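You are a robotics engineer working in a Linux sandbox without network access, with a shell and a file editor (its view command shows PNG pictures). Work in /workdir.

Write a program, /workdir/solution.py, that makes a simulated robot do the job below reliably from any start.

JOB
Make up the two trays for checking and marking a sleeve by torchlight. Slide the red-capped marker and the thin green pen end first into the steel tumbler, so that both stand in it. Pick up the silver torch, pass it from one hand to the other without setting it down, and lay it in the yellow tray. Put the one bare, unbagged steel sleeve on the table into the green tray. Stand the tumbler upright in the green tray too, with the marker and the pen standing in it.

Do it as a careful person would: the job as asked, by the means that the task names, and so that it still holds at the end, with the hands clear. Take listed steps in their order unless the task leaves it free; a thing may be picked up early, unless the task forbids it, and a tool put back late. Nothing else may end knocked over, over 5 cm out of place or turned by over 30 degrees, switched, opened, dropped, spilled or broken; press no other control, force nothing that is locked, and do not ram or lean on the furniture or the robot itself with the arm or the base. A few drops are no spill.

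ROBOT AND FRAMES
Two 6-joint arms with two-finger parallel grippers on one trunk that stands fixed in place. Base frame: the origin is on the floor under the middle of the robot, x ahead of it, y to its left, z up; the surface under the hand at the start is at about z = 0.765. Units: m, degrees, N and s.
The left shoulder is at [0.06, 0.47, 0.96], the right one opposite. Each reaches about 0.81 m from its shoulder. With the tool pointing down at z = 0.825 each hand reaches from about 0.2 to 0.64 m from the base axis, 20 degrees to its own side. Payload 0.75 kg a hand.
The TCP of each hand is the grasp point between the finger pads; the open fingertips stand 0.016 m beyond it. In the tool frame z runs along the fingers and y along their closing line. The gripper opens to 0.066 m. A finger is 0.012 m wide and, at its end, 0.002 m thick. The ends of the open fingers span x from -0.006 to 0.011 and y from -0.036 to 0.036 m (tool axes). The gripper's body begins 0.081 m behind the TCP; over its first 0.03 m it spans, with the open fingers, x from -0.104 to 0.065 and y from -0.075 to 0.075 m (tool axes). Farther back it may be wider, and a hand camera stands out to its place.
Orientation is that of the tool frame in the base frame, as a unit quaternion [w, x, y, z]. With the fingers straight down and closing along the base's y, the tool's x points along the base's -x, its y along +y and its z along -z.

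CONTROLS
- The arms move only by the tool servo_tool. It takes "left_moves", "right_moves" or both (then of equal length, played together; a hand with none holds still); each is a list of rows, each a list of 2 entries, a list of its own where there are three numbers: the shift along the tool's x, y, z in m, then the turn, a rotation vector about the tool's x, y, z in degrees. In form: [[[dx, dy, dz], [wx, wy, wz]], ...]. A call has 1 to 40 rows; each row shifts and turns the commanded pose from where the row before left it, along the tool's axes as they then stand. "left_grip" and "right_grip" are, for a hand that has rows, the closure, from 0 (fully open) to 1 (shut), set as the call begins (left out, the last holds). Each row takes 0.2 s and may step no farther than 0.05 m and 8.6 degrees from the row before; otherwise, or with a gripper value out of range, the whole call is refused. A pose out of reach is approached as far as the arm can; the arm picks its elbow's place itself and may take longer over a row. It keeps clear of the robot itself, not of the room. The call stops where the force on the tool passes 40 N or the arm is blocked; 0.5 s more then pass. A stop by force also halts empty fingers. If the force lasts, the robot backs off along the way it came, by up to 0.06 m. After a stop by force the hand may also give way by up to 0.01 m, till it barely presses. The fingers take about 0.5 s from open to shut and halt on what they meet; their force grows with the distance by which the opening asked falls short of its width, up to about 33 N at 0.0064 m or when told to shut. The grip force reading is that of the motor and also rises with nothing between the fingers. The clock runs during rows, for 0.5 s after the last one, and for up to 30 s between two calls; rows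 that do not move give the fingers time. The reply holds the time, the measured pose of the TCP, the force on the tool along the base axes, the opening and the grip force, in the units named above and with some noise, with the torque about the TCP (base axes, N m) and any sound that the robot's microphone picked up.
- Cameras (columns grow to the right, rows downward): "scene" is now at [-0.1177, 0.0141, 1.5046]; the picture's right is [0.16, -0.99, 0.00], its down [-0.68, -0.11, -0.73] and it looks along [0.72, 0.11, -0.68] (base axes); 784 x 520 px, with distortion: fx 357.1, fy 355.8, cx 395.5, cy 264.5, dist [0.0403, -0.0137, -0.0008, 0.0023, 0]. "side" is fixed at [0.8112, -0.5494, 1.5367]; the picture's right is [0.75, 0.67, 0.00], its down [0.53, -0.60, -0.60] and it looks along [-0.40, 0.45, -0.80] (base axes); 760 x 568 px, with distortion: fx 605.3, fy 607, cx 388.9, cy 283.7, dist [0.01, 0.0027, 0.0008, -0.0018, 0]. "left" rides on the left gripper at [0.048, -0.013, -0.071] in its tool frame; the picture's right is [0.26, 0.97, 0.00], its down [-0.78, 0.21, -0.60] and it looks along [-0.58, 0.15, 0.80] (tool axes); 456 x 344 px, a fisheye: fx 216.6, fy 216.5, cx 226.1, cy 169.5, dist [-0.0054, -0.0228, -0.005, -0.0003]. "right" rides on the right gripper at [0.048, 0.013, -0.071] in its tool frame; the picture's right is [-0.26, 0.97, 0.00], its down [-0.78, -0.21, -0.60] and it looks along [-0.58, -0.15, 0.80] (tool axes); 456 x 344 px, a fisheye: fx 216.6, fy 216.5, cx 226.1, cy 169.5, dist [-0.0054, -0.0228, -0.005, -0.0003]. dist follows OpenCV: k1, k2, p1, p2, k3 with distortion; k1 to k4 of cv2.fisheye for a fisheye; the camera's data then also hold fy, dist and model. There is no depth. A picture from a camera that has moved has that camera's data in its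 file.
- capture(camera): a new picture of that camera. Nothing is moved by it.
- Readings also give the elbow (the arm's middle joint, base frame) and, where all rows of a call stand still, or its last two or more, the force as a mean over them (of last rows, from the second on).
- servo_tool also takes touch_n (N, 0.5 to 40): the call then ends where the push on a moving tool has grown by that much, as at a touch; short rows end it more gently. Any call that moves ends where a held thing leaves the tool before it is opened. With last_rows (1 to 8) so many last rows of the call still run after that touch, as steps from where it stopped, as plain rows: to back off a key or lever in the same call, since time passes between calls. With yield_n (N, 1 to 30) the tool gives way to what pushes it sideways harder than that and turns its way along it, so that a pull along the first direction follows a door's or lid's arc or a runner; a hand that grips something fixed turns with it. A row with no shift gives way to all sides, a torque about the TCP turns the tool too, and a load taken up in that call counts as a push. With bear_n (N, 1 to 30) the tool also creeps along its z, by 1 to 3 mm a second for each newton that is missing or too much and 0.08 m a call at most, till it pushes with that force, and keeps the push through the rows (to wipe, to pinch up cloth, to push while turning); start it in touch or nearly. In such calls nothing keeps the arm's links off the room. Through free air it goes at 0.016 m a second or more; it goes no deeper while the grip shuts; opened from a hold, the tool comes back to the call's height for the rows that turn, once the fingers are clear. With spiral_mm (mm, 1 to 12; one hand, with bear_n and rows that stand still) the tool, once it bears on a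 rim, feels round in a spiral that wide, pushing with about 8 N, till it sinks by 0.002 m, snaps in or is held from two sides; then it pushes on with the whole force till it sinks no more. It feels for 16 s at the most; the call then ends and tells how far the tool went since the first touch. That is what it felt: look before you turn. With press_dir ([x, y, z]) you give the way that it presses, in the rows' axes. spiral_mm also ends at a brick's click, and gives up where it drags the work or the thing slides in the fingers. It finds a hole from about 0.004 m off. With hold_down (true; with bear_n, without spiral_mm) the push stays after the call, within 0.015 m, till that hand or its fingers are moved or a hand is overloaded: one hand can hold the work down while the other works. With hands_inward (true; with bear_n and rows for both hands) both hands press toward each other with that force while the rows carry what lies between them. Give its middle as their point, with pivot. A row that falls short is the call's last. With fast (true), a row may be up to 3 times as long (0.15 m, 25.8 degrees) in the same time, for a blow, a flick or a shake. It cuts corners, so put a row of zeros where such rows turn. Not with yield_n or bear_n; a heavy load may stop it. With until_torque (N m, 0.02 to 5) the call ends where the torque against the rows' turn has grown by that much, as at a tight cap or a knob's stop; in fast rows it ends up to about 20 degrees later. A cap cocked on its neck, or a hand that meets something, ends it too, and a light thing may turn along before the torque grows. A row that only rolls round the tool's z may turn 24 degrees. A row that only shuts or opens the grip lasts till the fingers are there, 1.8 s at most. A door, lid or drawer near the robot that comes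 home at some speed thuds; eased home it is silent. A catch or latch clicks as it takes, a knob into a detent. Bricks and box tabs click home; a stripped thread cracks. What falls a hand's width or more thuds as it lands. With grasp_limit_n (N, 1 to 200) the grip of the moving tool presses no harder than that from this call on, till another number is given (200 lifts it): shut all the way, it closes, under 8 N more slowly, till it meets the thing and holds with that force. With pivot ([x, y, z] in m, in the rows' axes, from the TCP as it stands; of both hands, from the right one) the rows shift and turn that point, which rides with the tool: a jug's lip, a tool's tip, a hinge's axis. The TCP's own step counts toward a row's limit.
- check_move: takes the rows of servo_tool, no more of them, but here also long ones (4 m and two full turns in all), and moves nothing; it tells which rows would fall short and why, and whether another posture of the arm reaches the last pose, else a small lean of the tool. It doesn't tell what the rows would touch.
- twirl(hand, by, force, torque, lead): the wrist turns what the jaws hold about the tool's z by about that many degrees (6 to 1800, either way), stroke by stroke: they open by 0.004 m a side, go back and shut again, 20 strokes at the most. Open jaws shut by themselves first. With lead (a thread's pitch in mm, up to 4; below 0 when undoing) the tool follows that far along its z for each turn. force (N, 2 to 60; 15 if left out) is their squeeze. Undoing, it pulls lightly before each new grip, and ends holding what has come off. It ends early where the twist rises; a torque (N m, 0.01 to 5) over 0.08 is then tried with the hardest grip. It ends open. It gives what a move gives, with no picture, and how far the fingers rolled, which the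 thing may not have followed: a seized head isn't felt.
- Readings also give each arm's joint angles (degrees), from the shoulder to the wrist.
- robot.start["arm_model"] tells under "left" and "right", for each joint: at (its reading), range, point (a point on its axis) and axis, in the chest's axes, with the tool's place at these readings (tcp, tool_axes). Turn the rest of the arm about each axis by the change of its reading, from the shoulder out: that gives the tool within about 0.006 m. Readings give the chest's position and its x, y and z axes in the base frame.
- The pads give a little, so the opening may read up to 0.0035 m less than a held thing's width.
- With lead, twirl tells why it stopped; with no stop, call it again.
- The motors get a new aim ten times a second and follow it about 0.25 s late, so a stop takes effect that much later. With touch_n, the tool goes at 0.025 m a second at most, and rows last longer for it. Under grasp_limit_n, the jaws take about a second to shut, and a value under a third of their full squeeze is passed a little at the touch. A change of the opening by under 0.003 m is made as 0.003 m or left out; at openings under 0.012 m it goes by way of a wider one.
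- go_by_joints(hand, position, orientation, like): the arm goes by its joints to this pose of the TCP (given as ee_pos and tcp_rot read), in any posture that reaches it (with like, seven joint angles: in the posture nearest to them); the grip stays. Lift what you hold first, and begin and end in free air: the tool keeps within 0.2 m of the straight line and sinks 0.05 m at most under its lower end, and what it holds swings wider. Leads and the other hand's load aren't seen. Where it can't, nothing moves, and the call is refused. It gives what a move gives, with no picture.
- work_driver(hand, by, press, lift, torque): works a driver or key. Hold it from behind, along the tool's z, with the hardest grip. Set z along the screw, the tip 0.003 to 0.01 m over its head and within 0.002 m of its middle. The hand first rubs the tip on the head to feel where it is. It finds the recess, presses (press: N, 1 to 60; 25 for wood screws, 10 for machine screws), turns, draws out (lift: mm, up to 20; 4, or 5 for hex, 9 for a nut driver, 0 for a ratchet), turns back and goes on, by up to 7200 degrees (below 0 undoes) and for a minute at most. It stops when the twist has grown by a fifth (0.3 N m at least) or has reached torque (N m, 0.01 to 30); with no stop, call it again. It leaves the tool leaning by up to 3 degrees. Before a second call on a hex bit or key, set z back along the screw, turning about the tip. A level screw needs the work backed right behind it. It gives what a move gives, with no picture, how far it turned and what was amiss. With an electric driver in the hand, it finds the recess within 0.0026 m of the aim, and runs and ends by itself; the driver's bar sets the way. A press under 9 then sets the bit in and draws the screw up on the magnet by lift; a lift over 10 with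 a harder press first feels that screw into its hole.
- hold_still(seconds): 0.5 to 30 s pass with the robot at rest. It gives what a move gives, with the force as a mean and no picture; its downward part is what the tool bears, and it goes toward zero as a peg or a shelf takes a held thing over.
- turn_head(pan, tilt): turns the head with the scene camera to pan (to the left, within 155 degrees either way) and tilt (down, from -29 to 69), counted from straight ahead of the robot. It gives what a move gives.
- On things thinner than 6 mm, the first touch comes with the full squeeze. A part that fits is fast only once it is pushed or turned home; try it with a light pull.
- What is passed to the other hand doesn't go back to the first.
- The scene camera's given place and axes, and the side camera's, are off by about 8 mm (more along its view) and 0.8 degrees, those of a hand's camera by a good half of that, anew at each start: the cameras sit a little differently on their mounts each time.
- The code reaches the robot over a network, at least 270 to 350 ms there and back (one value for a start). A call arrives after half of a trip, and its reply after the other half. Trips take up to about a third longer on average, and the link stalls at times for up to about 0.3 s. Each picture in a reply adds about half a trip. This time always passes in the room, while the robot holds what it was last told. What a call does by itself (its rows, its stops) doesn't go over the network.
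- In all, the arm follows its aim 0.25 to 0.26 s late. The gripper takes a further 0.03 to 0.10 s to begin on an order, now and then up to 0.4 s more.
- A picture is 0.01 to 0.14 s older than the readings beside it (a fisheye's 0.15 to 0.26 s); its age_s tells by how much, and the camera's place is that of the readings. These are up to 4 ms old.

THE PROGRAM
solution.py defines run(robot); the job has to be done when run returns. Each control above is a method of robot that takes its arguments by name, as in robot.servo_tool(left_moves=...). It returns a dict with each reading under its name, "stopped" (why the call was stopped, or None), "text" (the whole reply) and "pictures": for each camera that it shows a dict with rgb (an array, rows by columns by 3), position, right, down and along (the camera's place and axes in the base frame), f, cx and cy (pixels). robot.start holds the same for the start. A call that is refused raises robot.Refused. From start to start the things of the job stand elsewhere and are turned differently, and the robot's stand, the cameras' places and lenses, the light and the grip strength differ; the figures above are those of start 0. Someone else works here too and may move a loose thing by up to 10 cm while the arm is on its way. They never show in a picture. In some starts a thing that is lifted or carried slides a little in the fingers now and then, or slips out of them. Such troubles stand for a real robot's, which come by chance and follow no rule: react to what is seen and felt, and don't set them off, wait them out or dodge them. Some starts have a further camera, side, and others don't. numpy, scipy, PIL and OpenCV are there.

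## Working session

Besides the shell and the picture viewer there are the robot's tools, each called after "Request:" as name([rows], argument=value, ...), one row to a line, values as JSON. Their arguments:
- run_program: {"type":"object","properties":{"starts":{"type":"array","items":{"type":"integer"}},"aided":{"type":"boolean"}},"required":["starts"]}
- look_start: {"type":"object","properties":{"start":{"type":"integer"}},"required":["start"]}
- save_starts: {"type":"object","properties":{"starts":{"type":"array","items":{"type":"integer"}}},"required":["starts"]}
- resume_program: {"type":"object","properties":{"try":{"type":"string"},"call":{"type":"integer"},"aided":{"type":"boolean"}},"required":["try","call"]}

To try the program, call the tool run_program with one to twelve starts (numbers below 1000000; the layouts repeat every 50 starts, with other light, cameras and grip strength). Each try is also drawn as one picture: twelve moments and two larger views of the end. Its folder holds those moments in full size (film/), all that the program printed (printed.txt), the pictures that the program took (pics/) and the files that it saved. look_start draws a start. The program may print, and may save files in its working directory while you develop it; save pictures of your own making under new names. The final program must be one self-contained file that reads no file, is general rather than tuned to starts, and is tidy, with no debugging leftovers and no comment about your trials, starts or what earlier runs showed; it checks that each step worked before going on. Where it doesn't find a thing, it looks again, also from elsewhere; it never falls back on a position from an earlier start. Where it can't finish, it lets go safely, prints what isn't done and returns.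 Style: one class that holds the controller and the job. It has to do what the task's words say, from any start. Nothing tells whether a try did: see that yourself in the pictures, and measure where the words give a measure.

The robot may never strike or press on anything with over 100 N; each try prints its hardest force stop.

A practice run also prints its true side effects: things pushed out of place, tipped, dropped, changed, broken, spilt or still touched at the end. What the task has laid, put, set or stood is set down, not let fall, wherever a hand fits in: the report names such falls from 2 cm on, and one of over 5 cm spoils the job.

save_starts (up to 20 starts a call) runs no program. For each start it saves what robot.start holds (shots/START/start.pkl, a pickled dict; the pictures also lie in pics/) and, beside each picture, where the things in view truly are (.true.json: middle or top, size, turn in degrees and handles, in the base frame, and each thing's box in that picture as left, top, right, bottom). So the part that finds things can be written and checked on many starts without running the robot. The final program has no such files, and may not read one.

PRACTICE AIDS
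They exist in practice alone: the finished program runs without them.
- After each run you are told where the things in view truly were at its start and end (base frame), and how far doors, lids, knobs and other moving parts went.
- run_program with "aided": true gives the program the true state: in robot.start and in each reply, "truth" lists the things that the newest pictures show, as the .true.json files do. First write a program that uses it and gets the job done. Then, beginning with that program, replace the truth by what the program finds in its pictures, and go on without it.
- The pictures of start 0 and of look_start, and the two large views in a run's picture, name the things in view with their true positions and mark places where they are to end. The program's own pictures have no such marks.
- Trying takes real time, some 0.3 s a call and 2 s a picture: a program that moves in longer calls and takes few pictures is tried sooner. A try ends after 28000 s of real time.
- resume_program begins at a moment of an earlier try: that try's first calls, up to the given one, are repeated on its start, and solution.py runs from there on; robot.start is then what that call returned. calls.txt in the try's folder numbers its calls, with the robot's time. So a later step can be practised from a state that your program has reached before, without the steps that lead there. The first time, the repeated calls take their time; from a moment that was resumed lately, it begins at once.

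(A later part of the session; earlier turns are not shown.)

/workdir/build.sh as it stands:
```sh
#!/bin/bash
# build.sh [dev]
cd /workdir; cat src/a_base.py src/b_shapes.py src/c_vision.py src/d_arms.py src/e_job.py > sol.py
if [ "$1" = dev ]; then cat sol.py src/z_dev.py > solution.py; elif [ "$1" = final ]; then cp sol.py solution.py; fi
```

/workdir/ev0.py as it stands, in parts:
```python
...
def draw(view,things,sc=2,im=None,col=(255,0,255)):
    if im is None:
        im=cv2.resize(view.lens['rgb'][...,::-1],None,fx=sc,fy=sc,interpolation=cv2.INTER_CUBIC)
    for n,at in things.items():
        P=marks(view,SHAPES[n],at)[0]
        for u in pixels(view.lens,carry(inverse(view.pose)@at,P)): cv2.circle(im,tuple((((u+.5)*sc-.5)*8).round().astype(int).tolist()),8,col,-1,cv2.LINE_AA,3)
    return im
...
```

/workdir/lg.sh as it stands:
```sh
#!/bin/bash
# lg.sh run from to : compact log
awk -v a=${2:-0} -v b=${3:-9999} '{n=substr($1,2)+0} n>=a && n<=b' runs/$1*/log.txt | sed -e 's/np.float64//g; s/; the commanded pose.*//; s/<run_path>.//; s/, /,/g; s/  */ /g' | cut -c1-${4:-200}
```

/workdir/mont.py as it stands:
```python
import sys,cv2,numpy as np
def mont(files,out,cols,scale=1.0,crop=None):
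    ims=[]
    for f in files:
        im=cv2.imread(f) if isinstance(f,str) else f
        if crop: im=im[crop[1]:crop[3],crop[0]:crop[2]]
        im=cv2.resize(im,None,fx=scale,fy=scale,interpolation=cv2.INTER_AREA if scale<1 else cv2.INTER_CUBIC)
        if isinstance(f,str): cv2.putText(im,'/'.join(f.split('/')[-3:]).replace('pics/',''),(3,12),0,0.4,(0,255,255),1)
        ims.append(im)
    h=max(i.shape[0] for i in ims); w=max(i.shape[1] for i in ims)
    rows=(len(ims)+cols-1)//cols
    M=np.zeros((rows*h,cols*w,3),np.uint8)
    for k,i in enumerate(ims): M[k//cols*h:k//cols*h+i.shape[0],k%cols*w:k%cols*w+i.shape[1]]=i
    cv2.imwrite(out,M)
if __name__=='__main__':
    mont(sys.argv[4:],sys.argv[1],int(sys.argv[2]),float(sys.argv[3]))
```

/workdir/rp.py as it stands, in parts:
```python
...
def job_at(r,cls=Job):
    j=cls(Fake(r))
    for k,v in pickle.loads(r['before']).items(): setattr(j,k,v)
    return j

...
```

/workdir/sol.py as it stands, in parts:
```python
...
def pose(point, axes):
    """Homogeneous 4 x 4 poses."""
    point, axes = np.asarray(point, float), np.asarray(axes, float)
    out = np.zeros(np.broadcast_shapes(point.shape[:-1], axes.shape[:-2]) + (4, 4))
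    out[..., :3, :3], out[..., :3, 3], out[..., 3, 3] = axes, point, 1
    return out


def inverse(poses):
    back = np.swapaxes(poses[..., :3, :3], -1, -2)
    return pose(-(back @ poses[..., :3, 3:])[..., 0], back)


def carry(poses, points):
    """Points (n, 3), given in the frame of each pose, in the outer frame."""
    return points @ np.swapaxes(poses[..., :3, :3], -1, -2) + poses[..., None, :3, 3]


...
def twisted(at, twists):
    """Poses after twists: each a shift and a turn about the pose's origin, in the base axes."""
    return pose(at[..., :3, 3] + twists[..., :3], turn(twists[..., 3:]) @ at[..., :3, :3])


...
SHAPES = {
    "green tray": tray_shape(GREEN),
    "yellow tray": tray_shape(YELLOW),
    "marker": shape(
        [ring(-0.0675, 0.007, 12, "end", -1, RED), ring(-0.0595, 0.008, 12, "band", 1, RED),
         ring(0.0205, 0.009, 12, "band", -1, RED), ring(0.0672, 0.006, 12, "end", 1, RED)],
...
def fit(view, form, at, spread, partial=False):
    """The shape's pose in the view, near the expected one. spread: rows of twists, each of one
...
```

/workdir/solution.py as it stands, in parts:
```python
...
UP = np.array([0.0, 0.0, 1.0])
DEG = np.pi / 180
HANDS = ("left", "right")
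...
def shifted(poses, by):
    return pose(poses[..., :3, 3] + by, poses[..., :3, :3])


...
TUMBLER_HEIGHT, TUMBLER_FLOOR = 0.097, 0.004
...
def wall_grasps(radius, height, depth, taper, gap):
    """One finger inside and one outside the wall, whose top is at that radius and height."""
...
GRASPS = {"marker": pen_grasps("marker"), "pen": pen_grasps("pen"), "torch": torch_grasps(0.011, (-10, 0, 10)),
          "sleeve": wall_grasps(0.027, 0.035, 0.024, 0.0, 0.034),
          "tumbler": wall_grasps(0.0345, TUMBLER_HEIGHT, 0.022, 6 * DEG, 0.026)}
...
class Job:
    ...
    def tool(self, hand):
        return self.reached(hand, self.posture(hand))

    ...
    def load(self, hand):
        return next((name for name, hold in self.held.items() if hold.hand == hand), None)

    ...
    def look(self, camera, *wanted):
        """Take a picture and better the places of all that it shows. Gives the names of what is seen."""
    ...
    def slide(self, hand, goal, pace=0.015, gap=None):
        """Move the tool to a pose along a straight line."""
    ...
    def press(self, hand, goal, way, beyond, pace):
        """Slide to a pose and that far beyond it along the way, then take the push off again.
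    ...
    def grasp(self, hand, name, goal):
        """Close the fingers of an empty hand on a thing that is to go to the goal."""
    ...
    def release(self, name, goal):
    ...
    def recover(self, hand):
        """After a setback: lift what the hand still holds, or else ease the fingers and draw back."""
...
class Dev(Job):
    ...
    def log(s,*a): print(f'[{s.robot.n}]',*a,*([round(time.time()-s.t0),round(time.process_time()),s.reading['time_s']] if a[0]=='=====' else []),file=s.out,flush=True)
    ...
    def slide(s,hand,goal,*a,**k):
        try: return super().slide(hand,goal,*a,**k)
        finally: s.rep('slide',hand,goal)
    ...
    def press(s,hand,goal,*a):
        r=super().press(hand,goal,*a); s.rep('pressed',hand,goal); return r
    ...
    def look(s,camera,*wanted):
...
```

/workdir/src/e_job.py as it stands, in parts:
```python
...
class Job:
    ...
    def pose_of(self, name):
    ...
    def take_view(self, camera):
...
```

View /workdir/v/a.png

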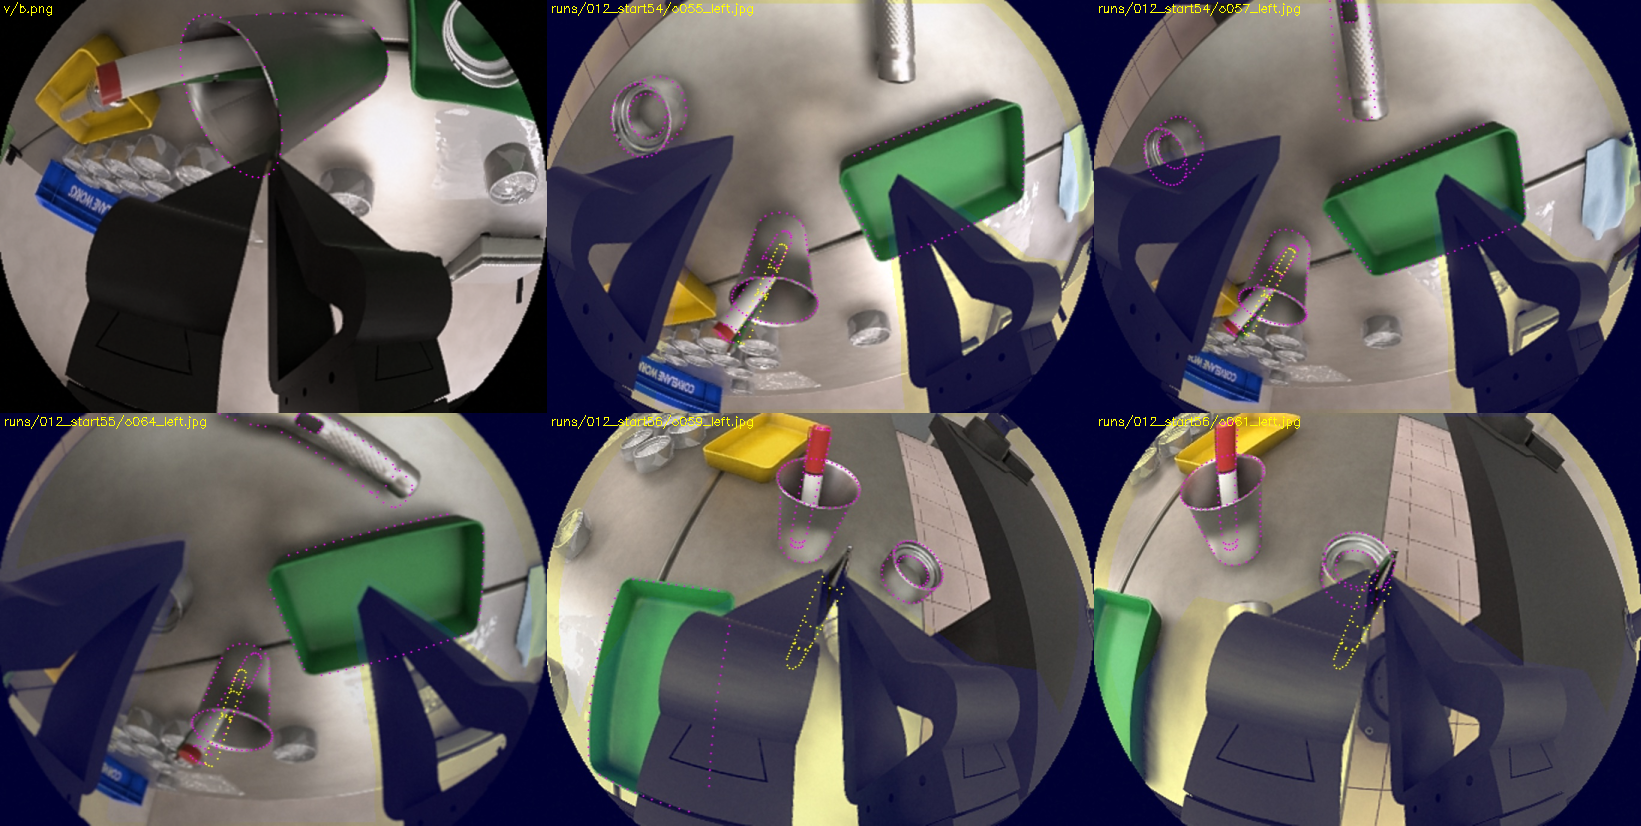

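```bash
cd /workdir && cat > exp_tail.py <<'EOF'

# ---- experiment
import glob,json
def restore(robot,d,n):
    j=Dev(robot); R={r['n']:r for r in pickle.load(open(f'/workdir/runs/{d}/rec.pkl','rb'))}
    for k,v in pickle.loads(R[n]['before']).items():
        if k!='reading': setattr(j,k,v)
    P={}
    for h in HANDS:
        f=f'/workdir/runs/{d}/pics/000_{h}.'; p=json.load(open(f+'json')); p={k:np.array(v) if isinstance(v,list) else v for k,v in p.items()}; p['rgb']=cv2.imread(f+'png')[...,::-1].copy(); P[h]=p
    j.robot.start=dict(robot.start,pictures=P); j.lens=P; j.robot.n=n
    return j
def run(robot):
    j=restore(robot,*RESUME)
    try: experiment(j)
    except Exception: j.log(traceback.format_exc()); print(traceback.format_exc()[-700:])
    pickle.dump(j.rec,open('rec.pkl','wb'))
EOF
cat > exp1.py <<'EOF'
RESUME=('012_start54',166)
def experiment(j):
    hand='left'
    for depth,tilts in ((0.030,(-33,)),(0.022,(-33,)),(0.022,(-33,)),(0.022,(-42,)),(0.030,(-42,))):
        G=wall_grasps(0.0345, TUMBLER_HEIGHT, depth, 6 * DEG, 0.026)
        tilt=np.degrees(np.arcsin(G.poses[:,2,0])); G.cost=G.cost+20*(abs(tilt-tilts[0])>4); GRASPS['tumbler']=G
        j.log('TRY',depth,tilts)
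        try:
            j.grasp(hand,'tumbler','green tray'); low=j.tool(hand)
            for k in range(2):
                j.slide(hand,shifted(low,0.05*(k+1)*UP)); j.look(hand)
            j.slide(hand,shifted(low,0.012*UP),.01); j.press(hand,low,-UP,.003,.012); j.release('tumbler','x')
        except Setback as e: j.log('SETBACK',e); j.recover(hand); break
EOF
./build.sh dev; cat exp_tail.py exp1.py >> solution.py
```

```text
(no output)
```

Request:
resume_program(try="012_start54", call=166, aided=true)

```text
start 54: the program ran to its end; ended at 595 s after 88 calls; force stops 0; side effects: none; picture: runs/013_start54/film.png
truly, at the start (base frame, m): marker pen middle [0.437, -0.162, 0.774], turned -58.0 degrees; tumbler top [0.557, 0.038, 0.769], turned -165.0 degrees; pen middle [0.405, -0.08, 0.77], turned 0.0 degrees; torch middle [0.376, 0.228, 0.787], turned 161.0 degrees; yellow sample tray top [0.57, -0.2, 0.767], turned 90.0 degrees; bare steel sleeve middle [0.377, 0.003, 0.782], turned -15.0 degrees; green bore-ok tray top [0.56, 0.22, 0.767], turned 90.0 degrees; steel tumbler middle [0.557, 0.038, 0.814], turned -165.0 degrees; green bore-ok tray middle [0.56, 0.22, 0.782], turned 90.0 degrees; yellow sample tray middle [0.57, -0.2, 0.782], turned 90.0 degrees
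truly, at the end (base frame, m): marker pen middle [0.64, 0.027, 0.835], turned -130.0 degrees; tumbler top [0.625, 0.026, 0.769], turned -110.0 degrees; pen middle [0.615, 0.02, 0.831], turned 48.0 degrees; torch middle [0.579, -0.194, 0.787], turned 95.0 degrees; yellow sample tray top [0.575, -0.2, 0.767], turned 91.0 degrees; bare steel sleeve middle [0.564, 0.176, 0.786], turned 36.0 degrees; green bore-ok tray top [0.56, 0.22, 0.767], turned 90.0 degrees; steel tumbler middle [0.625, 0.026, 0.814], turned -110.0 degrees; green bore-ok tray middle [0.56, 0.22, 0.782], turned 90.0 degrees; bagged steel sleeve middle [0.79, 0.066, 0.783], turned 47.0 degrees; bagged steel sleeve middle [0.715, 0.26, 0.785], turned 130.0 degrees; bagged steel sleeve middle [0.74, -0.115, 0.783], turned -70.0 degrees; milky bag middle [0.719, 0.268, 0.766]; milky bag middle [0.716, 0.278, 0.767]; yellow sample tray middle [0.575, -0.2, 0.782], turned 91.0 degrees; bagged steel sleeve middle [0.713, -0.189, 0.783], turned -172.0 degrees
```

```bash
cd /workdir && ./lg.sh 013_start54 0 999 175 | grep "TRY\|grip left 0 \|tumbler ok.*held\|tumbler MISS\|SETBACK\|grip left 0.026" 
```

```text
[166] TRY 0.03 (-33,)
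[173] grip left 0 -> 0.0056 32.2 F [-17.2,12.5,1.1]
[175] tumbler ok [(0.43,0.56,2.6)] est-true [-23.5,13.8,11.5] tilt 7 held [69.5,-24.1,62.7] axis [-0.572,-0.108,-0.813]
[177] tumbler MISS [(0.31,0.59,2.6),(0.7,0.25,4.8)] est-true [-24.3,13.8,11.5] tilt 8 held [69.5,-24.1,62.7] axis [-0.572,-0.108,-0.813]
[181] grip left 0.026 -> 0.0265 0.1 F [5.3,-5.0,4.0]
[183] TRY 0.022 (-33,)
[188] grip left 0.026 -> 0.0259 0.0 F [-13.8,16.1,-0.9]
[192] grip left 0 -> 0.007 31.5 F [-8.0,5.4,5.5]
[194] tumbler ok [(0.49,0.66,3.0)] est-true [-0.3,4.0,0.2] tilt 4 held [50.0,-19.2,82.9] axis [-0.49,-0.137,-0.861]
[196] tumbler ok [(0.54,0.66,0.7)] est-true [0.5,4.5,-0.9] tilt 4 held [49.6,-18.5,83.5] axis [-0.488,-0.146,-0.86]
[200] grip left 0.026 -> 0.0265 0.0 F [-0.3,-0.6,2.5]
[202] TRY 0.022 (-33,)
[207] grip left 0.026 -> 0.0259 0.0 F [-15.0,14.7,-2.4]
[211] grip left 0 -> 0.0041 32.0 F [-1.2,1.4,4.4]
[213] tumbler ok [(0.67,0.6,2.5)] est-true [-0.7,4.2,-1.5] tilt 3 held [56.1,-20.2,79.2] axis [-0.552,-0.128,-0.824]
[215] tumbler ok [(0.59,0.59,0.2)] est-true [0.0,4.4,-0.3] tilt 1 held [56.0,-19.9,79.1] axis [-0.551,-0.128,-0.824]
[218] grip left 0.026 -> 0.0261 0.1 F [-16.0,13.0,0.9]
[220] TRY 0.022 (-42,)
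[227] grip left 0 -> 0.0049 31.7 F [-6.9,4.6,3.2]
[229] tumbler ok [(0.42,0.54,2.4)] est-true [-9.3,7.4,5.3] tilt 4 held [74.2,-20.9,61.7] axis [-0.732,-0.119,-0.671]
[231] tumbler ok [(0.66,0.53,2.1)] est-true [-6.8,7.3,11.7] tilt 3 held [70.5,-20.1,54.7] axis [-0.779,-0.129,-0.614]
[235] grip left 0.026 -> 0.0265 0.2 F [0.2,-0.2,2.4]
[237] TRY 0.03 (-42,)
[244] grip left 0 -> 0.0063 31.7 F [-20.3,16.5,2.0]
[246] tumbler ok [(0.46,0.54,2.9)] est-true [-2.7,4.7,4.6] tilt 2 held [62.9,-20.0,61.9] axis [-0.649,-0.125,-0.75]
[248] tumbler ok [(0.43,0.54,0.2)] est-true [-3.5,5.5,3.8] tilt 1 held [63.1,-19.8,62.1] axis [-0.652,-0.127,-0.748]
[252] grip left 0.026 -> 0.0263 0.0 F [2.6,-1.2,1.5]
```

```bash
cd /workdir && cat > t2.py <<'EOF'
from rp import *
d='runs/013_start54'
R=pickle.load(open(d+'/rec.pkl','rb')); F=sorted(f for f in glob.glob(d+'/pics/*.png') if '/000_' not in f); print(len(R),len(F)); F=F[-len(R):]
for r,f in zip(R,F): r['file']=f
R={r['n']:r for r in R}
np.set_printoptions(precision=3)
for k,n in enumerate((175,194,229,231,246,213)):
    r=R[n]; j=job_at(r); v=j.take_view('left'); tool=j.tool('left'); at=j.pose_of('tumbler'); H=j.held['tumbler'].pose
    tip=lambda P: carry(inverse(P)@tool,np.array([[.003,0,.016]]))[0]
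    best=None; rng=np.random.default_rng(0)
    for t in range(14):
        sizes=np.array((.005,.002,.005,.08,.1,.15))
        spread=np.kron(np.eye(2),tool[:3,:3].T)*np.reshape(sizes,(6,1)); spread[:,:3]+=np.cross(spread[:,3:],at[:3,3]-tool[:3,3])
        at2=twisted(at,1.3*rng.normal(size=6)@spread)
        f=fit(v,SHAPES['tumbler'],at2,spread,True)
        if f.share>.45 and (best is None or f.score>best.score): best=f
    c=carry(best.pose,np.array([[0,0,.0485]]))[0]-r['truth']['tumbler']['centre']
    rel=inverse(tool)@best.pose@inverse(H)
    print(n,round(best.score,2),round(best.share,2),'err',(c*1000).round(),'tilt',round(np.degrees(np.arccos(best.pose[2,2]))),r['truth']['tumbler']['tilt'],'axis',(inverse(tool)@best.pose)[:3,2],'was',H[:3,2],'tip',tip(best.pose),'was',tip(at))
    cv2.imwrite(f'v/b{k}.png',draw(v,{'tumbler':at},im=draw(v,{'tumbler':best.pose}),col=(0,255,255)))
EOF
python3 t2.py; python3 mont.py v/a.png 3 0.6 v/b[0-5].png
```

```text
20 21
175 0.6 0.72 err [ 1.  3. -1.] tilt 7 7 axis [-0.447 -0.196 -0.873] was [-0.542 -0.105 -0.834] tip [0.02  0.024 0.081] was [0.03  0.019 0.072]
194 0.55 0.66 err [ 1.  4. -1.] tilt 4 4 axis [-0.497 -0.153 -0.854] was [-0.542 -0.105 -0.834] tip [0.014 0.028 0.079] was [0.02  0.028 0.079]
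229 0.67 0.6 err [-3.  5. -0.] tilt 4 4 axis [-0.654 -0.166 -0.738] was [-0.665 -0.105 -0.739] tip [0.019 0.026 0.082] was [0.029 0.021 0.081]
231 0.72 0.49 err [-7.  7.  9.] tilt 14 3 axis [-0.822 -0.115 -0.557] was [-0.732 -0.119 -0.671] tip [0.026 0.017 0.077] was [0.028 0.019 0.08 ]
246 0.68 0.5 err [-5.  6. 19.] tilt 2 2 axis [-0.655 -0.124 -0.746] was [-0.665 -0.105 -0.739] tip [0.024 0.023 0.057] was [0.028 0.026 0.075]
213 0.68 0.62 err [-1.  4. -2.] tilt 3 3 axis [-0.551 -0.132 -0.824] was [-0.542 -0.105 -0.834] tip [0.014 0.029 0.079] was [0.02  0.028 0.079]
```

View /workdir/v/a.png

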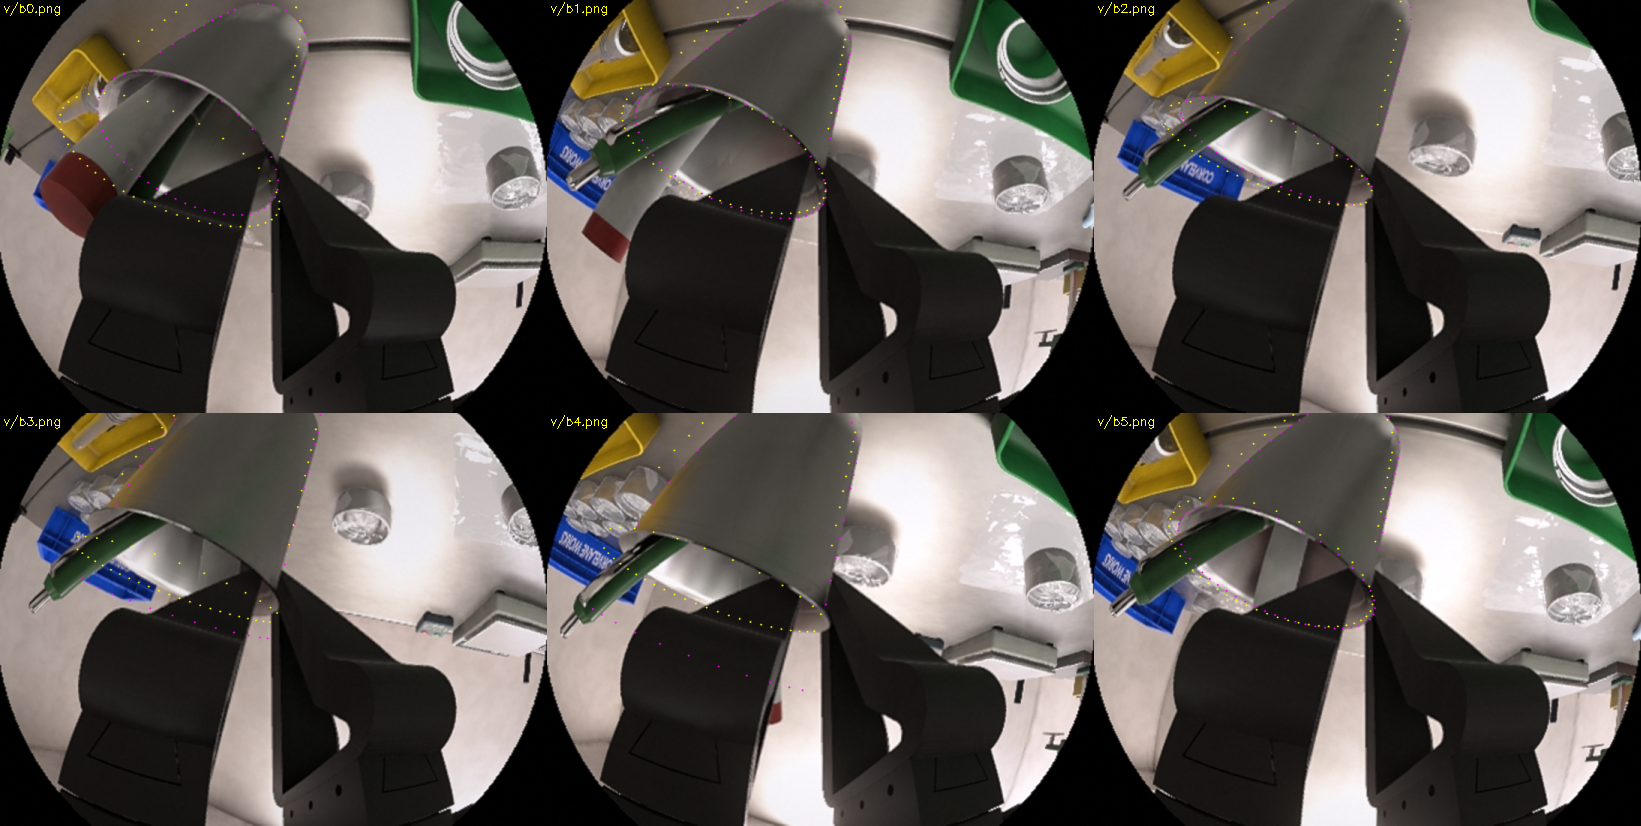

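```bash
cd /workdir && grep -h "GONE" runs/012_*/log.txt | awk '{$1=""; print}' | sort | awk '{printf "%s;", $0} END{print ""}' | sed 's/ GONE? //g; s/False/F/g; s/ tray//g' | cut -c1-2500; F=""; for s in 51 53 57 60 61 63; do n=$(grep "GONE? yellow" runs/012_start$s/log.txt | head -1 | sed 's/^\[\([0-9]*\).*/\1/'); F="$F $(ls runs/012_start$s/o$(printf %03d $n)*)"; done; python3 mont.py v/a.png 3 0.55 $F
```

```text
green F 0.19 [];green F 0.22 [];green F 0.25 [];green F 0.26 [];green F 0.36 [];green F 0.37 [];green F 0.38 [];green F 0.38 [];green F 0.38 [];green F 0.38 [];green F 0.39 [];green F 0.43 [];green F 0.45 [];green F 0.45 [];green F 0.45 [];green F 0.45 [];green F 0.47 [];green F 0.47 [];green F 0.48 [];green F 0.55 [(0.85, 0.7)];tumbler F 0.31 [];tumbler F 0.37 [];tumbler F 0.38 [(0.7, 1.7)];tumbler F 0.41 [];tumbler F 0.41 [];tumbler F 0.42 [];tumbler F 0.43 [];tumbler F 0.44 [];tumbler F 0.44 [];tumbler F 0.44 [];tumbler F 0.44 [];tumbler F 0.45 [];tumbler F 0.45 [];tumbler F 0.46 [];tumbler F 0.46 [];tumbler F 0.49 [];tumbler F 0.49 [];tumbler F 0.5 [];tumbler F 0.51 [(0.7, 1.6)];tumbler F 0.52 [(0.67, 0.9)];tumbler F 0.52 [(0.73, 1.8)];tumbler F 0.53 [(0.74, 0.5)];tumbler F 0.56 [(0.76, 1.6)];tumbler F 0.58 [(0.83, 0.8)];yellow F 0.17 [];yellow F 0.27 [];yellow F 0.27 [];yellow F 0.28 [];yellow F 0.31 [];yellow F 0.31 [];yellow F 0.32 [];yellow F 0.33 [];yellow F 0.33 [];yellow F 0.34 [];yellow F 0.34 [];yellow F 0.39 [];
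```

View /workdir/v/a.png

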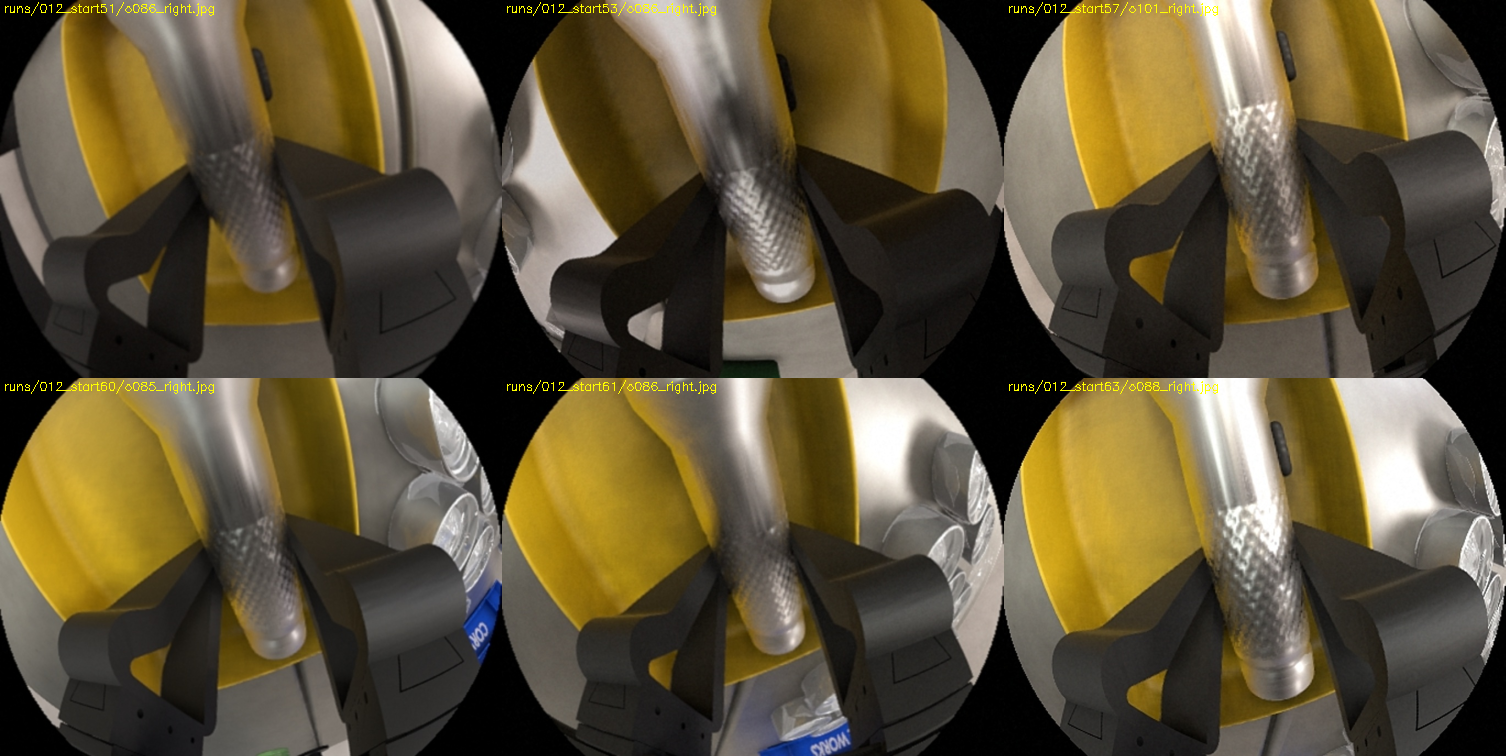

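```bash
cd /workdir && wc -l src/*.py && cat src/a_base.py src/b_shapes.py
```

```text
   94 src/a_base.py
  200 src/b_shapes.py
  224 src/c_vision.py
  177 src/d_arms.py
  831 src/e_job.py
   77 src/z_dev.py
 1603 total
"""Make up the two trays: pens into the tumbler, torch into the yellow tray,
sleeve and tumbler into the green tray.

The head camera finds the things, the hand cameras measure them from close by,
and one Kalman filter keeps their places together with the errors of the head
and of both hands. Every grasp is chosen from many by reach and clearance.
"""
import contextlib
import itertools
from types import SimpleNamespace as Record

import cv2
import numpy as np
from scipy.linalg import block_diag
from scipy.spatial import cKDTree
from scipy.spatial.transform import Rotation

TABLE = 0.765
UP = np.array([0.0, 0.0, 1.0])
DEG = np.pi / 180
HANDS = ("left", "right")


# ---------------------------------------------------------------- geometry

def unit(v):
    return v / (np.linalg.norm(v, axis=-1, keepdims=True) + 1e-12)


def vec(x, y, z):
    """Vectors from three parts that are broadcast against each other."""
    return np.stack(np.broadcast_arrays(x, y, z), -1).astype(float)


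def turn(rotvec):
    """Rotation matrices of rotation vectors."""
    rotvec = np.asarray(rotvec, float)
    return Rotation.from_rotvec(rotvec.reshape(-1, 3)).as_matrix().reshape(rotvec.shape + (3,))


def turn_of(axes):
    """Rotation vectors of rotation matrices."""
    return Rotation.from_matrix(axes).as_rotvec()


def about_x(angle):
    return turn(vec(angle, 0, 0))


def about_y(angle):
    return turn(vec(0, angle, 0))


def about_z(angle):
    return turn(vec(0, 0, angle))


def pose(point, axes):
    """Homogeneous 4 x 4 poses."""
    point, axes = np.asarray(point, float), np.asarray(axes, float)
    out = np.zeros(np.broadcast_shapes(point.shape[:-1], axes.shape[:-2]) + (4, 4))
    out[..., :3, :3], out[..., :3, 3], out[..., 3, 3] = axes, point, 1
    return out


def inverse(poses):
    back = np.swapaxes(poses[..., :3, :3], -1, -2)
    return pose(-(back @ poses[..., :3, 3:])[..., 0], back)


def carry(poses, points):
    """Points (n, 3), given in the frame of each pose, in the outer frame."""
    return points @ np.swapaxes(poses[..., :3, :3], -1, -2) + poses[..., None, :3, 3]


def shifted(poses, by):
    return pose(poses[..., :3, 3] + by, poses[..., :3, :3])


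def twisted(at, twists):
    """Poses after twists: each a shift and a turn about the pose's origin, in the base axes."""
    return pose(at[..., :3, 3] + twists[..., :3], turn(twists[..., 3:]) @ at[..., :3, :3])


def alike(a, b, apart, angle):
    """Whether two poses differ by less than that distance and that angle."""
    return np.linalg.norm((a - b)[:3, 3]) < apart and np.linalg.norm(turn_of(a[:3, :3].T @ b[:3, :3])) < angle


def grid(*ranges):
    """All combinations of the values, one array for each range."""
    return [part.ravel() for part in np.meshgrid(*ranges, indexing="ij")]


# ------------------------------------------------------------------ shapes
# Round things have their axis along their own z. Lying ones have their origin
# in the middle, standing ones under their foot. Tints name colour channels.

STEEL, GREEN, YELLOW, RED, DARK, BRIGHT, BUSY = range(7)
TRAYS, PENS = ("green tray", "yellow tray"), ("marker", "pen")
TRAY_RIM, TRAY_FOOT, TRAY_HEIGHT, TRAY_FLOOR = (0.095, 0.060), (0.091, 0.056), 0.035, 0.004
TUMBLER_HEIGHT, TUMBLER_FLOOR = 0.097, 0.004
SOLID = -1.0


def edges(points, along, face_a, face_b, outward, crease, tint):
    """Edge marks between two faces. A crease shows when either face does, any
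    other edge only where it is the outline. The tint lies on the inner side."""
    parts = np.broadcast_arrays(points, along, face_a, face_b, outward)
    return np.hstack([*parts, np.tile([crease, tint], (len(points), 1))])


def circle(count):
    angle = (np.arange(count) + 0.5) * 2 * np.pi / count
    return vec(np.cos(angle), np.sin(angle), 0)


def ring(z, radius, count, kind, facing=1, tint=STEEL, slope=0.0):
    """A circle: an 'end' or 'rim' of the body, a 'band' on it, or a 'bore' in it."""
    radial = circle(count)
    points, along, wall, face = radius * radial + z * UP, np.cross(UP, radial), radial - slope * UP, facing * UP
    if kind == "band":
        return edges(points, along, wall, wall, face, 1, tint)
    if kind == "bore":
        return edges(points, along, -wall, -wall, radial, 1, tint)
    return edges(points, along, wall, face, radial + face, kind == "rim", tint)


def line(start, end, count, face, outward, tint):
    points = np.linspace(start, end, count + 2)[1:-1]
    return edges(points, unit(np.subtract(end, start)), face, face, outward, 1, tint)


def flank(start, end, count, tint=STEEL):
    """Outline marks on both sides of a round body, between two (z, radius)."""
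    slope = (end[1] - start[1]) / (end[0] - start[0])
    return [(z, radius, slope, side, tint)
            for z, radius in np.linspace(start, end, count + 2)[1:-1] for side in (-1, 1)]


def spots(points, tint, weight):
    """Points that show a tint (weight above zero) or do not (below), sharing the weight."""
    return [(*point, tint, weight / len(points)) for point in points]


def axial(start, end, count, x=0.0, ys=(0.0,)):
    """Points in rows along a thing's axis."""
    return vec(*grid([x], ys, np.linspace(start, end, count)))


def shape(fixed, flanks=(), tinted=(), telling=(), walls=((0, 0, 0), (0, 0, 0)), lie=None, period=360,
          cue=None, sure=(0.6, 0.6)):
    """telling: spots that only serve to tell the thing from others. walls: rows of z, inner and outer
    radius. lie: height of the origin and pitch of the axis, for a thing that lies. period: the turn
    after which it looks the same. cue: a tint that shows within so far of its origin.
    sure: the agreements from which on it counts as seen, at its known place and in a search."""
    walls = np.array(walls, float)
    heights = np.linspace(walls[0, 0], walls[-1, 0], 2 + int(np.ptp(walls[:, 0]) / 0.012))
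    around = circle(8 if walls[0, 1] == SOLID else 16)
    skin = np.vstack([np.interp(z, walls[:, 0], walls[:, 2]) * around + z * UP for z in heights])
    rest = np.eye(4) if lie is None else pose(lie[0] * UP, about_y(np.pi / 2 - lie[1]))
    marked = dict(fixed=np.vstack(fixed), flanks=np.reshape(flanks, (-1, 5)), period=period, cue=cue)
    sought = Record(**marked, spots=np.reshape([*tinted, *telling], (-1, 5)), sure=sure[1])
    return Record(**marked, spots=np.reshape(tinted, (-1, 5)), sure=sure[0], sought=sought,
                  walls=walls, skin=skin, rest=rest)


def tray_shape(tint):
    fixed, tinted = [], []
    for axis, sign in itertools.product((0, 1), (-1, 1)):
        out, run = sign * np.eye(3)[axis], np.eye(3)[1 - axis]
        wall = out - UP * (TRAY_RIM[axis] - TRAY_FOOT[axis]) / TRAY_HEIGHT
        for half, z, face in ((TRAY_RIM, TRAY_HEIGHT, UP), (TRAY_FOOT, 0.0, -UP)):
            steps = np.linspace(-1, 1, (12, 20)[axis])[:, None] * (half[1 - axis] - 0.014)
            fixed.append(edges(half[axis] * out + steps * run + z * UP, run, wall, face, out + face, 0, tint))
        for gap, weight in ((-0.012, 0.08), (0.012, -0.08)):
            middle, reach = (TRAY_RIM[axis] + gap) * out + TRAY_HEIGHT * UP, (TRAY_RIM[1 - axis] - 0.015) * run
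            tinted += spots(np.linspace(middle - reach, middle + reach, 5 + 2 * axis), tint, weight)
    walls = [(z, half[1] - 0.003, half[1]) for z, half in ((0, TRAY_FOOT), (TRAY_HEIGHT, TRAY_RIM))]
    form = shape(fixed, tinted=tinted, walls=walls, period=180, cue=(tint, 0.03), sure=(0.45, 0.5))
    form.skin = form.fixed[:, :3]
    return form


def switch_edges():
    corners = vec(-0.0162, [-0.005, 0.005, 0.005, -0.005], [-0.003, -0.003, 0.014, 0.014])
    return [line(a, b, 3, (-1, 0, 0), (a + b) / 2 - corners.mean(0), DARK)
            for a, b in zip(corners, np.roll(corners, 1, 0))]


def finger_edges(side):
    """The outline of an open finger as its hand's camera sees it, in the tool's frame."""
    corners = np.array([(-0.0208, 0.0383, -0.040), (-0.0013, 0.033, 0.0145), (0.0081, 0.033, 0.0145),
                        (0.0081, 0.0356, 0.0145), (0.0141, 0.047, -0.014)]) * (1, side, 1)
    return [line(corners[0], corners[1], 18, (1, -side, 0), (0, -side, 0), DARK),
            line(corners[1], corners[2], 4, (1, -side, -1), UP, DARK),
            line(corners[3], corners[4], 10, (1, 0, 0), (1, 0, 1), DARK)]


OPEN_FINGERS = shape(finger_edges(-1) + finger_edges(1))
SHAPES = {
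    "green tray": tray_shape(GREEN),
    "yellow tray": tray_shape(YELLOW),
    "marker": shape(
        [ring(-0.0675, 0.007, 12, "end", -1, RED), ring(-0.0595, 0.008, 12, "band", 1, RED),
         ring(0.0205, 0.009, 12, "band", -1, RED), ring(0.0672, 0.006, 12, "end", 1, RED)],
        flank((-0.058, 0.0085), (0.019, 0.0085), 9) + flank((0.02, 0.009), (0.066, 0.009), 7, RED),
        spots(axial(0.027, 0.061, 8), RED, 0.35) + spots(axial(-0.0645, -0.0625, 2), RED, 0.1)
        + spots(axial(-0.045, 0.008, 4), RED, -0.2),
        walls=[(-0.0675, SOLID, 0.0085), (0.0675, SOLID, 0.009)], lie=(0.009, 0.0), cue=(RED, 0.04),
        sure=(0.4, 0.42)),
    "tumbler": shape(
        [ring(TUMBLER_HEIGHT, 0.037, 44, "rim"), ring(0.002, 0.026, 20, "end", -1, slope=0.11)],
        flank((0.004, 0.027), (0.080, 0.033), 9),
        telling=spots(axial(0.03, 0.09, 3), STEEL, -0.2) + spots(0.02 * circle(6) + 0.04 * UP, BUSY, -0.3),
        walls=[(0, 0.025, 0.027), (0.080, 0.0315, 0.033), (TUMBLER_HEIGHT, 0.034, 0.037)],
        period=0, cue=(BUSY, 0.045), sure=(0.35, 0.4)),
    "torch": shape(
        [ring(-0.083, 0.013, 14, "end", -1), ring(-0.063, 0.0145, 10, "band"), ring(0.054, 0.0215, 10, "band"),
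         ring(0.063, 0.022, 14, "band"), ring(0.082, 0.022, 18, "rim")] + switch_edges(),
        flank((-0.083, 0.0148), (0.024, 0.0142), 14) + flank((0.024, 0.0142), (0.044, 0.0215), 3)
        + flank((0.044, 0.0215), (0.082, 0.022), 5),
        spots(axial(0.002, 0.009, 3, -0.0162), DARK, 0.08),
        spots(axial(-0.07, 0.07, 5), STEEL, -0.3)
        + spots(axial(-0.07, -0.015, 5, -0.009), BRIGHT, 0.06) + spots(axial(0.03, 0.072, 4, -0.013), BRIGHT, 0.06)
        + spots(axial(-0.1, 0.1, 5, ys=(-0.036, 0.036)), BUSY, -0.1)
        + spots(axial(-0.102, 0.107, 2, ys=(-0.016, 0, 0.016)), BUSY, -0.15),
        walls=[(-0.0835, SOLID, 0.0148), (0.024, SOLID, 0.0142), (0.044, SOLID, 0.0215), (0.0835, SOLID, 0.022)],
        lie=(0.0187, 3 * DEG), cue=(BUSY, 0.012), sure=(0.25, 0.2)),
    "sleeve": shape(
        [ring(0.035, 0.033, 36, "rim"), ring(0.0, 0.033, 28, "end", -1), ring(0.020, 0.021, 24, "bore", slope=0.6)],
        flank((0.0, 0.033), (0.035, 0.033), 3),
        telling=spots(0.027 * circle(6) + 0.03 * UP, STEEL, -0.3) + spots(0.008 * circle(6) + 0.022 * UP, BUSY, -0.3)
        + spots(0.008 * circle(6) + 0.022 * UP, BRIGHT, -0.3) + spots(0.052 * circle(12) + 0.017 * UP, BUSY, -0.2),
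        walls=[(0, 0.021, 0.033), (0.020, 0.021, 0.033), (0.035, 0.028, 0.033)], period=0, cue=(BUSY, 0.03),
        sure=(0.35, 0.25)),
    "pen": shape(
        [ring(-0.061, 0.0035, 8, "end", -1, GREEN), ring(0.020, 0.005, 10, "band", 1, GREEN),
         ring(0.053, 0.0045, 10, "band", 1, DARK), ring(-0.0125, 0.005, 8, "band", 1, GREEN),
         ring(-0.0105, 0.005, 8, "band", -1, GREEN)],
        flank((-0.06, 0.005), (0.02, 0.005), 11, GREEN) + flank((0.02, 0.005), (0.053, 0.005), 5, DARK),
        spots(axial(-0.057, 0.016, 10), GREEN, 0.25) + spots(axial(0.026, 0.048, 4), DARK, 0.1)
        + spots(axial(-0.05, 0.05, 3, ys=(-0.014, 0.014)), GREEN, -0.3) + spots(axial(0.028, 0.07, 4), GREEN, -0.15),
        walls=[(-0.071, SOLID, 0.003), (-0.06, SOLID, 0.0055), (0.053, SOLID, 0.005), (0.071, SOLID, 0.001)],
        lie=(0.005, 0.0), cue=(GREEN, 0.015), sure=(0.3, 0.33)),
}
# Stretches of the pens, about 6 mm each: place on the axis, tint and weight (below zero if the tint has ended).
STRIPES = {
    "marker": np.vstack([vec(np.linspace(0.024, 0.065, 8), RED, 1), vec((-0.065, -0.061), RED, 1.5),
                         vec(np.linspace(-0.055, 0.016, 12), BRIGHT, 0.6),
                         vec((-0.08, -0.05, -0.04, 0.0, 0.01, 0.08, 0.09), RED, -0.7)]),
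    "pen": np.vstack([vec(np.linspace(-0.058, 0.017, 14), GREEN, 1), vec(np.linspace(0.023, 0.050, 6), DARK, 0.8),
                      vec((-0.084, -0.076, -0.069, 0.03, 0.038, 0.076), GREEN, -0.7), vec((0.076, 0.084), DARK, -0.4)]),
}
# The votes from which on a pen counts as seen in the tumbler.
STANDS = {"marker": 1.6, "pen": 3.3}


def outline(form, eye):
    """A shape's edge marks as seen from eye (m, 3), all in the shape's frame:
    points, unit steps outward across the edge, visibility and tints."""
    fixed, eye = form.fixed, eye[:, None]
    points = np.broadcast_to(fixed[:, :3], (len(eye), len(fixed), 3))
    rays = unit(points - eye)
    face_a, face_b = ((rays * fixed[:, k:k + 3]).sum(-1) < 0 for k in (6, 9))
    shown = np.where(fixed[:, 15] > 0, face_a | face_b, face_a ^ face_b)
    across = np.cross(rays, fixed[:, 3:6])
    shown &= (across ** 2).sum(-1) > 0.1
    across *= np.sign((across * fixed[:, 12:15]).sum(-1, keepdims=True))

    z, radius, slope, side, tint = form.flanks.T
    cosine = (radius + slope * (eye[..., 2] - z)) / (np.hypot(eye[..., 0], eye[..., 1]) + 1e-9)
    angle = np.arctan2(eye[..., 1], eye[..., 0]) + side * np.arccos(np.clip(cosine, -1, 1))
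    cos, sin = np.cos(angle), np.sin(angle)
    return (np.concatenate([points, vec(radius * cos, radius * sin, z)], 1),
            unit(np.concatenate([across, vec(cos, sin, -slope)], 1)),
            np.concatenate([shown, abs(cosine) < 0.8], 1), np.r_[fixed[:, 16], tint].astype(int))


def resting(name, x, y, yaw, level=TABLE):
    """Poses of a thing that rests on a surface at that level."""
    return pose(vec(x, y, level), about_z(yaw)) @ SHAPES[name].rest


def distance(name, at, points):
    """How far the points are from the walls of a thing at that pose; below zero inside them."""
    x, y, z = np.moveaxis((points - at[:3, 3]) @ at[:3, :3], -1, 0)
    radial = np.maximum(abs(x) - TRAY_RIM[0] + TRAY_RIM[1], abs(y)) if name in TRAYS else np.hypot(x, y)
    heights, inner, outer = SHAPES[name].walls.T
    aside = np.maximum(radial - np.interp(z, heights, outer), np.interp(z, heights, inner) - radial)
    beyond = np.maximum(heights[0] - z, z - heights[-1])
    return np.hypot(np.maximum(aside, 0), np.maximum(beyond, 0)) + np.minimum(np.maximum(aside, beyond), 0)
```

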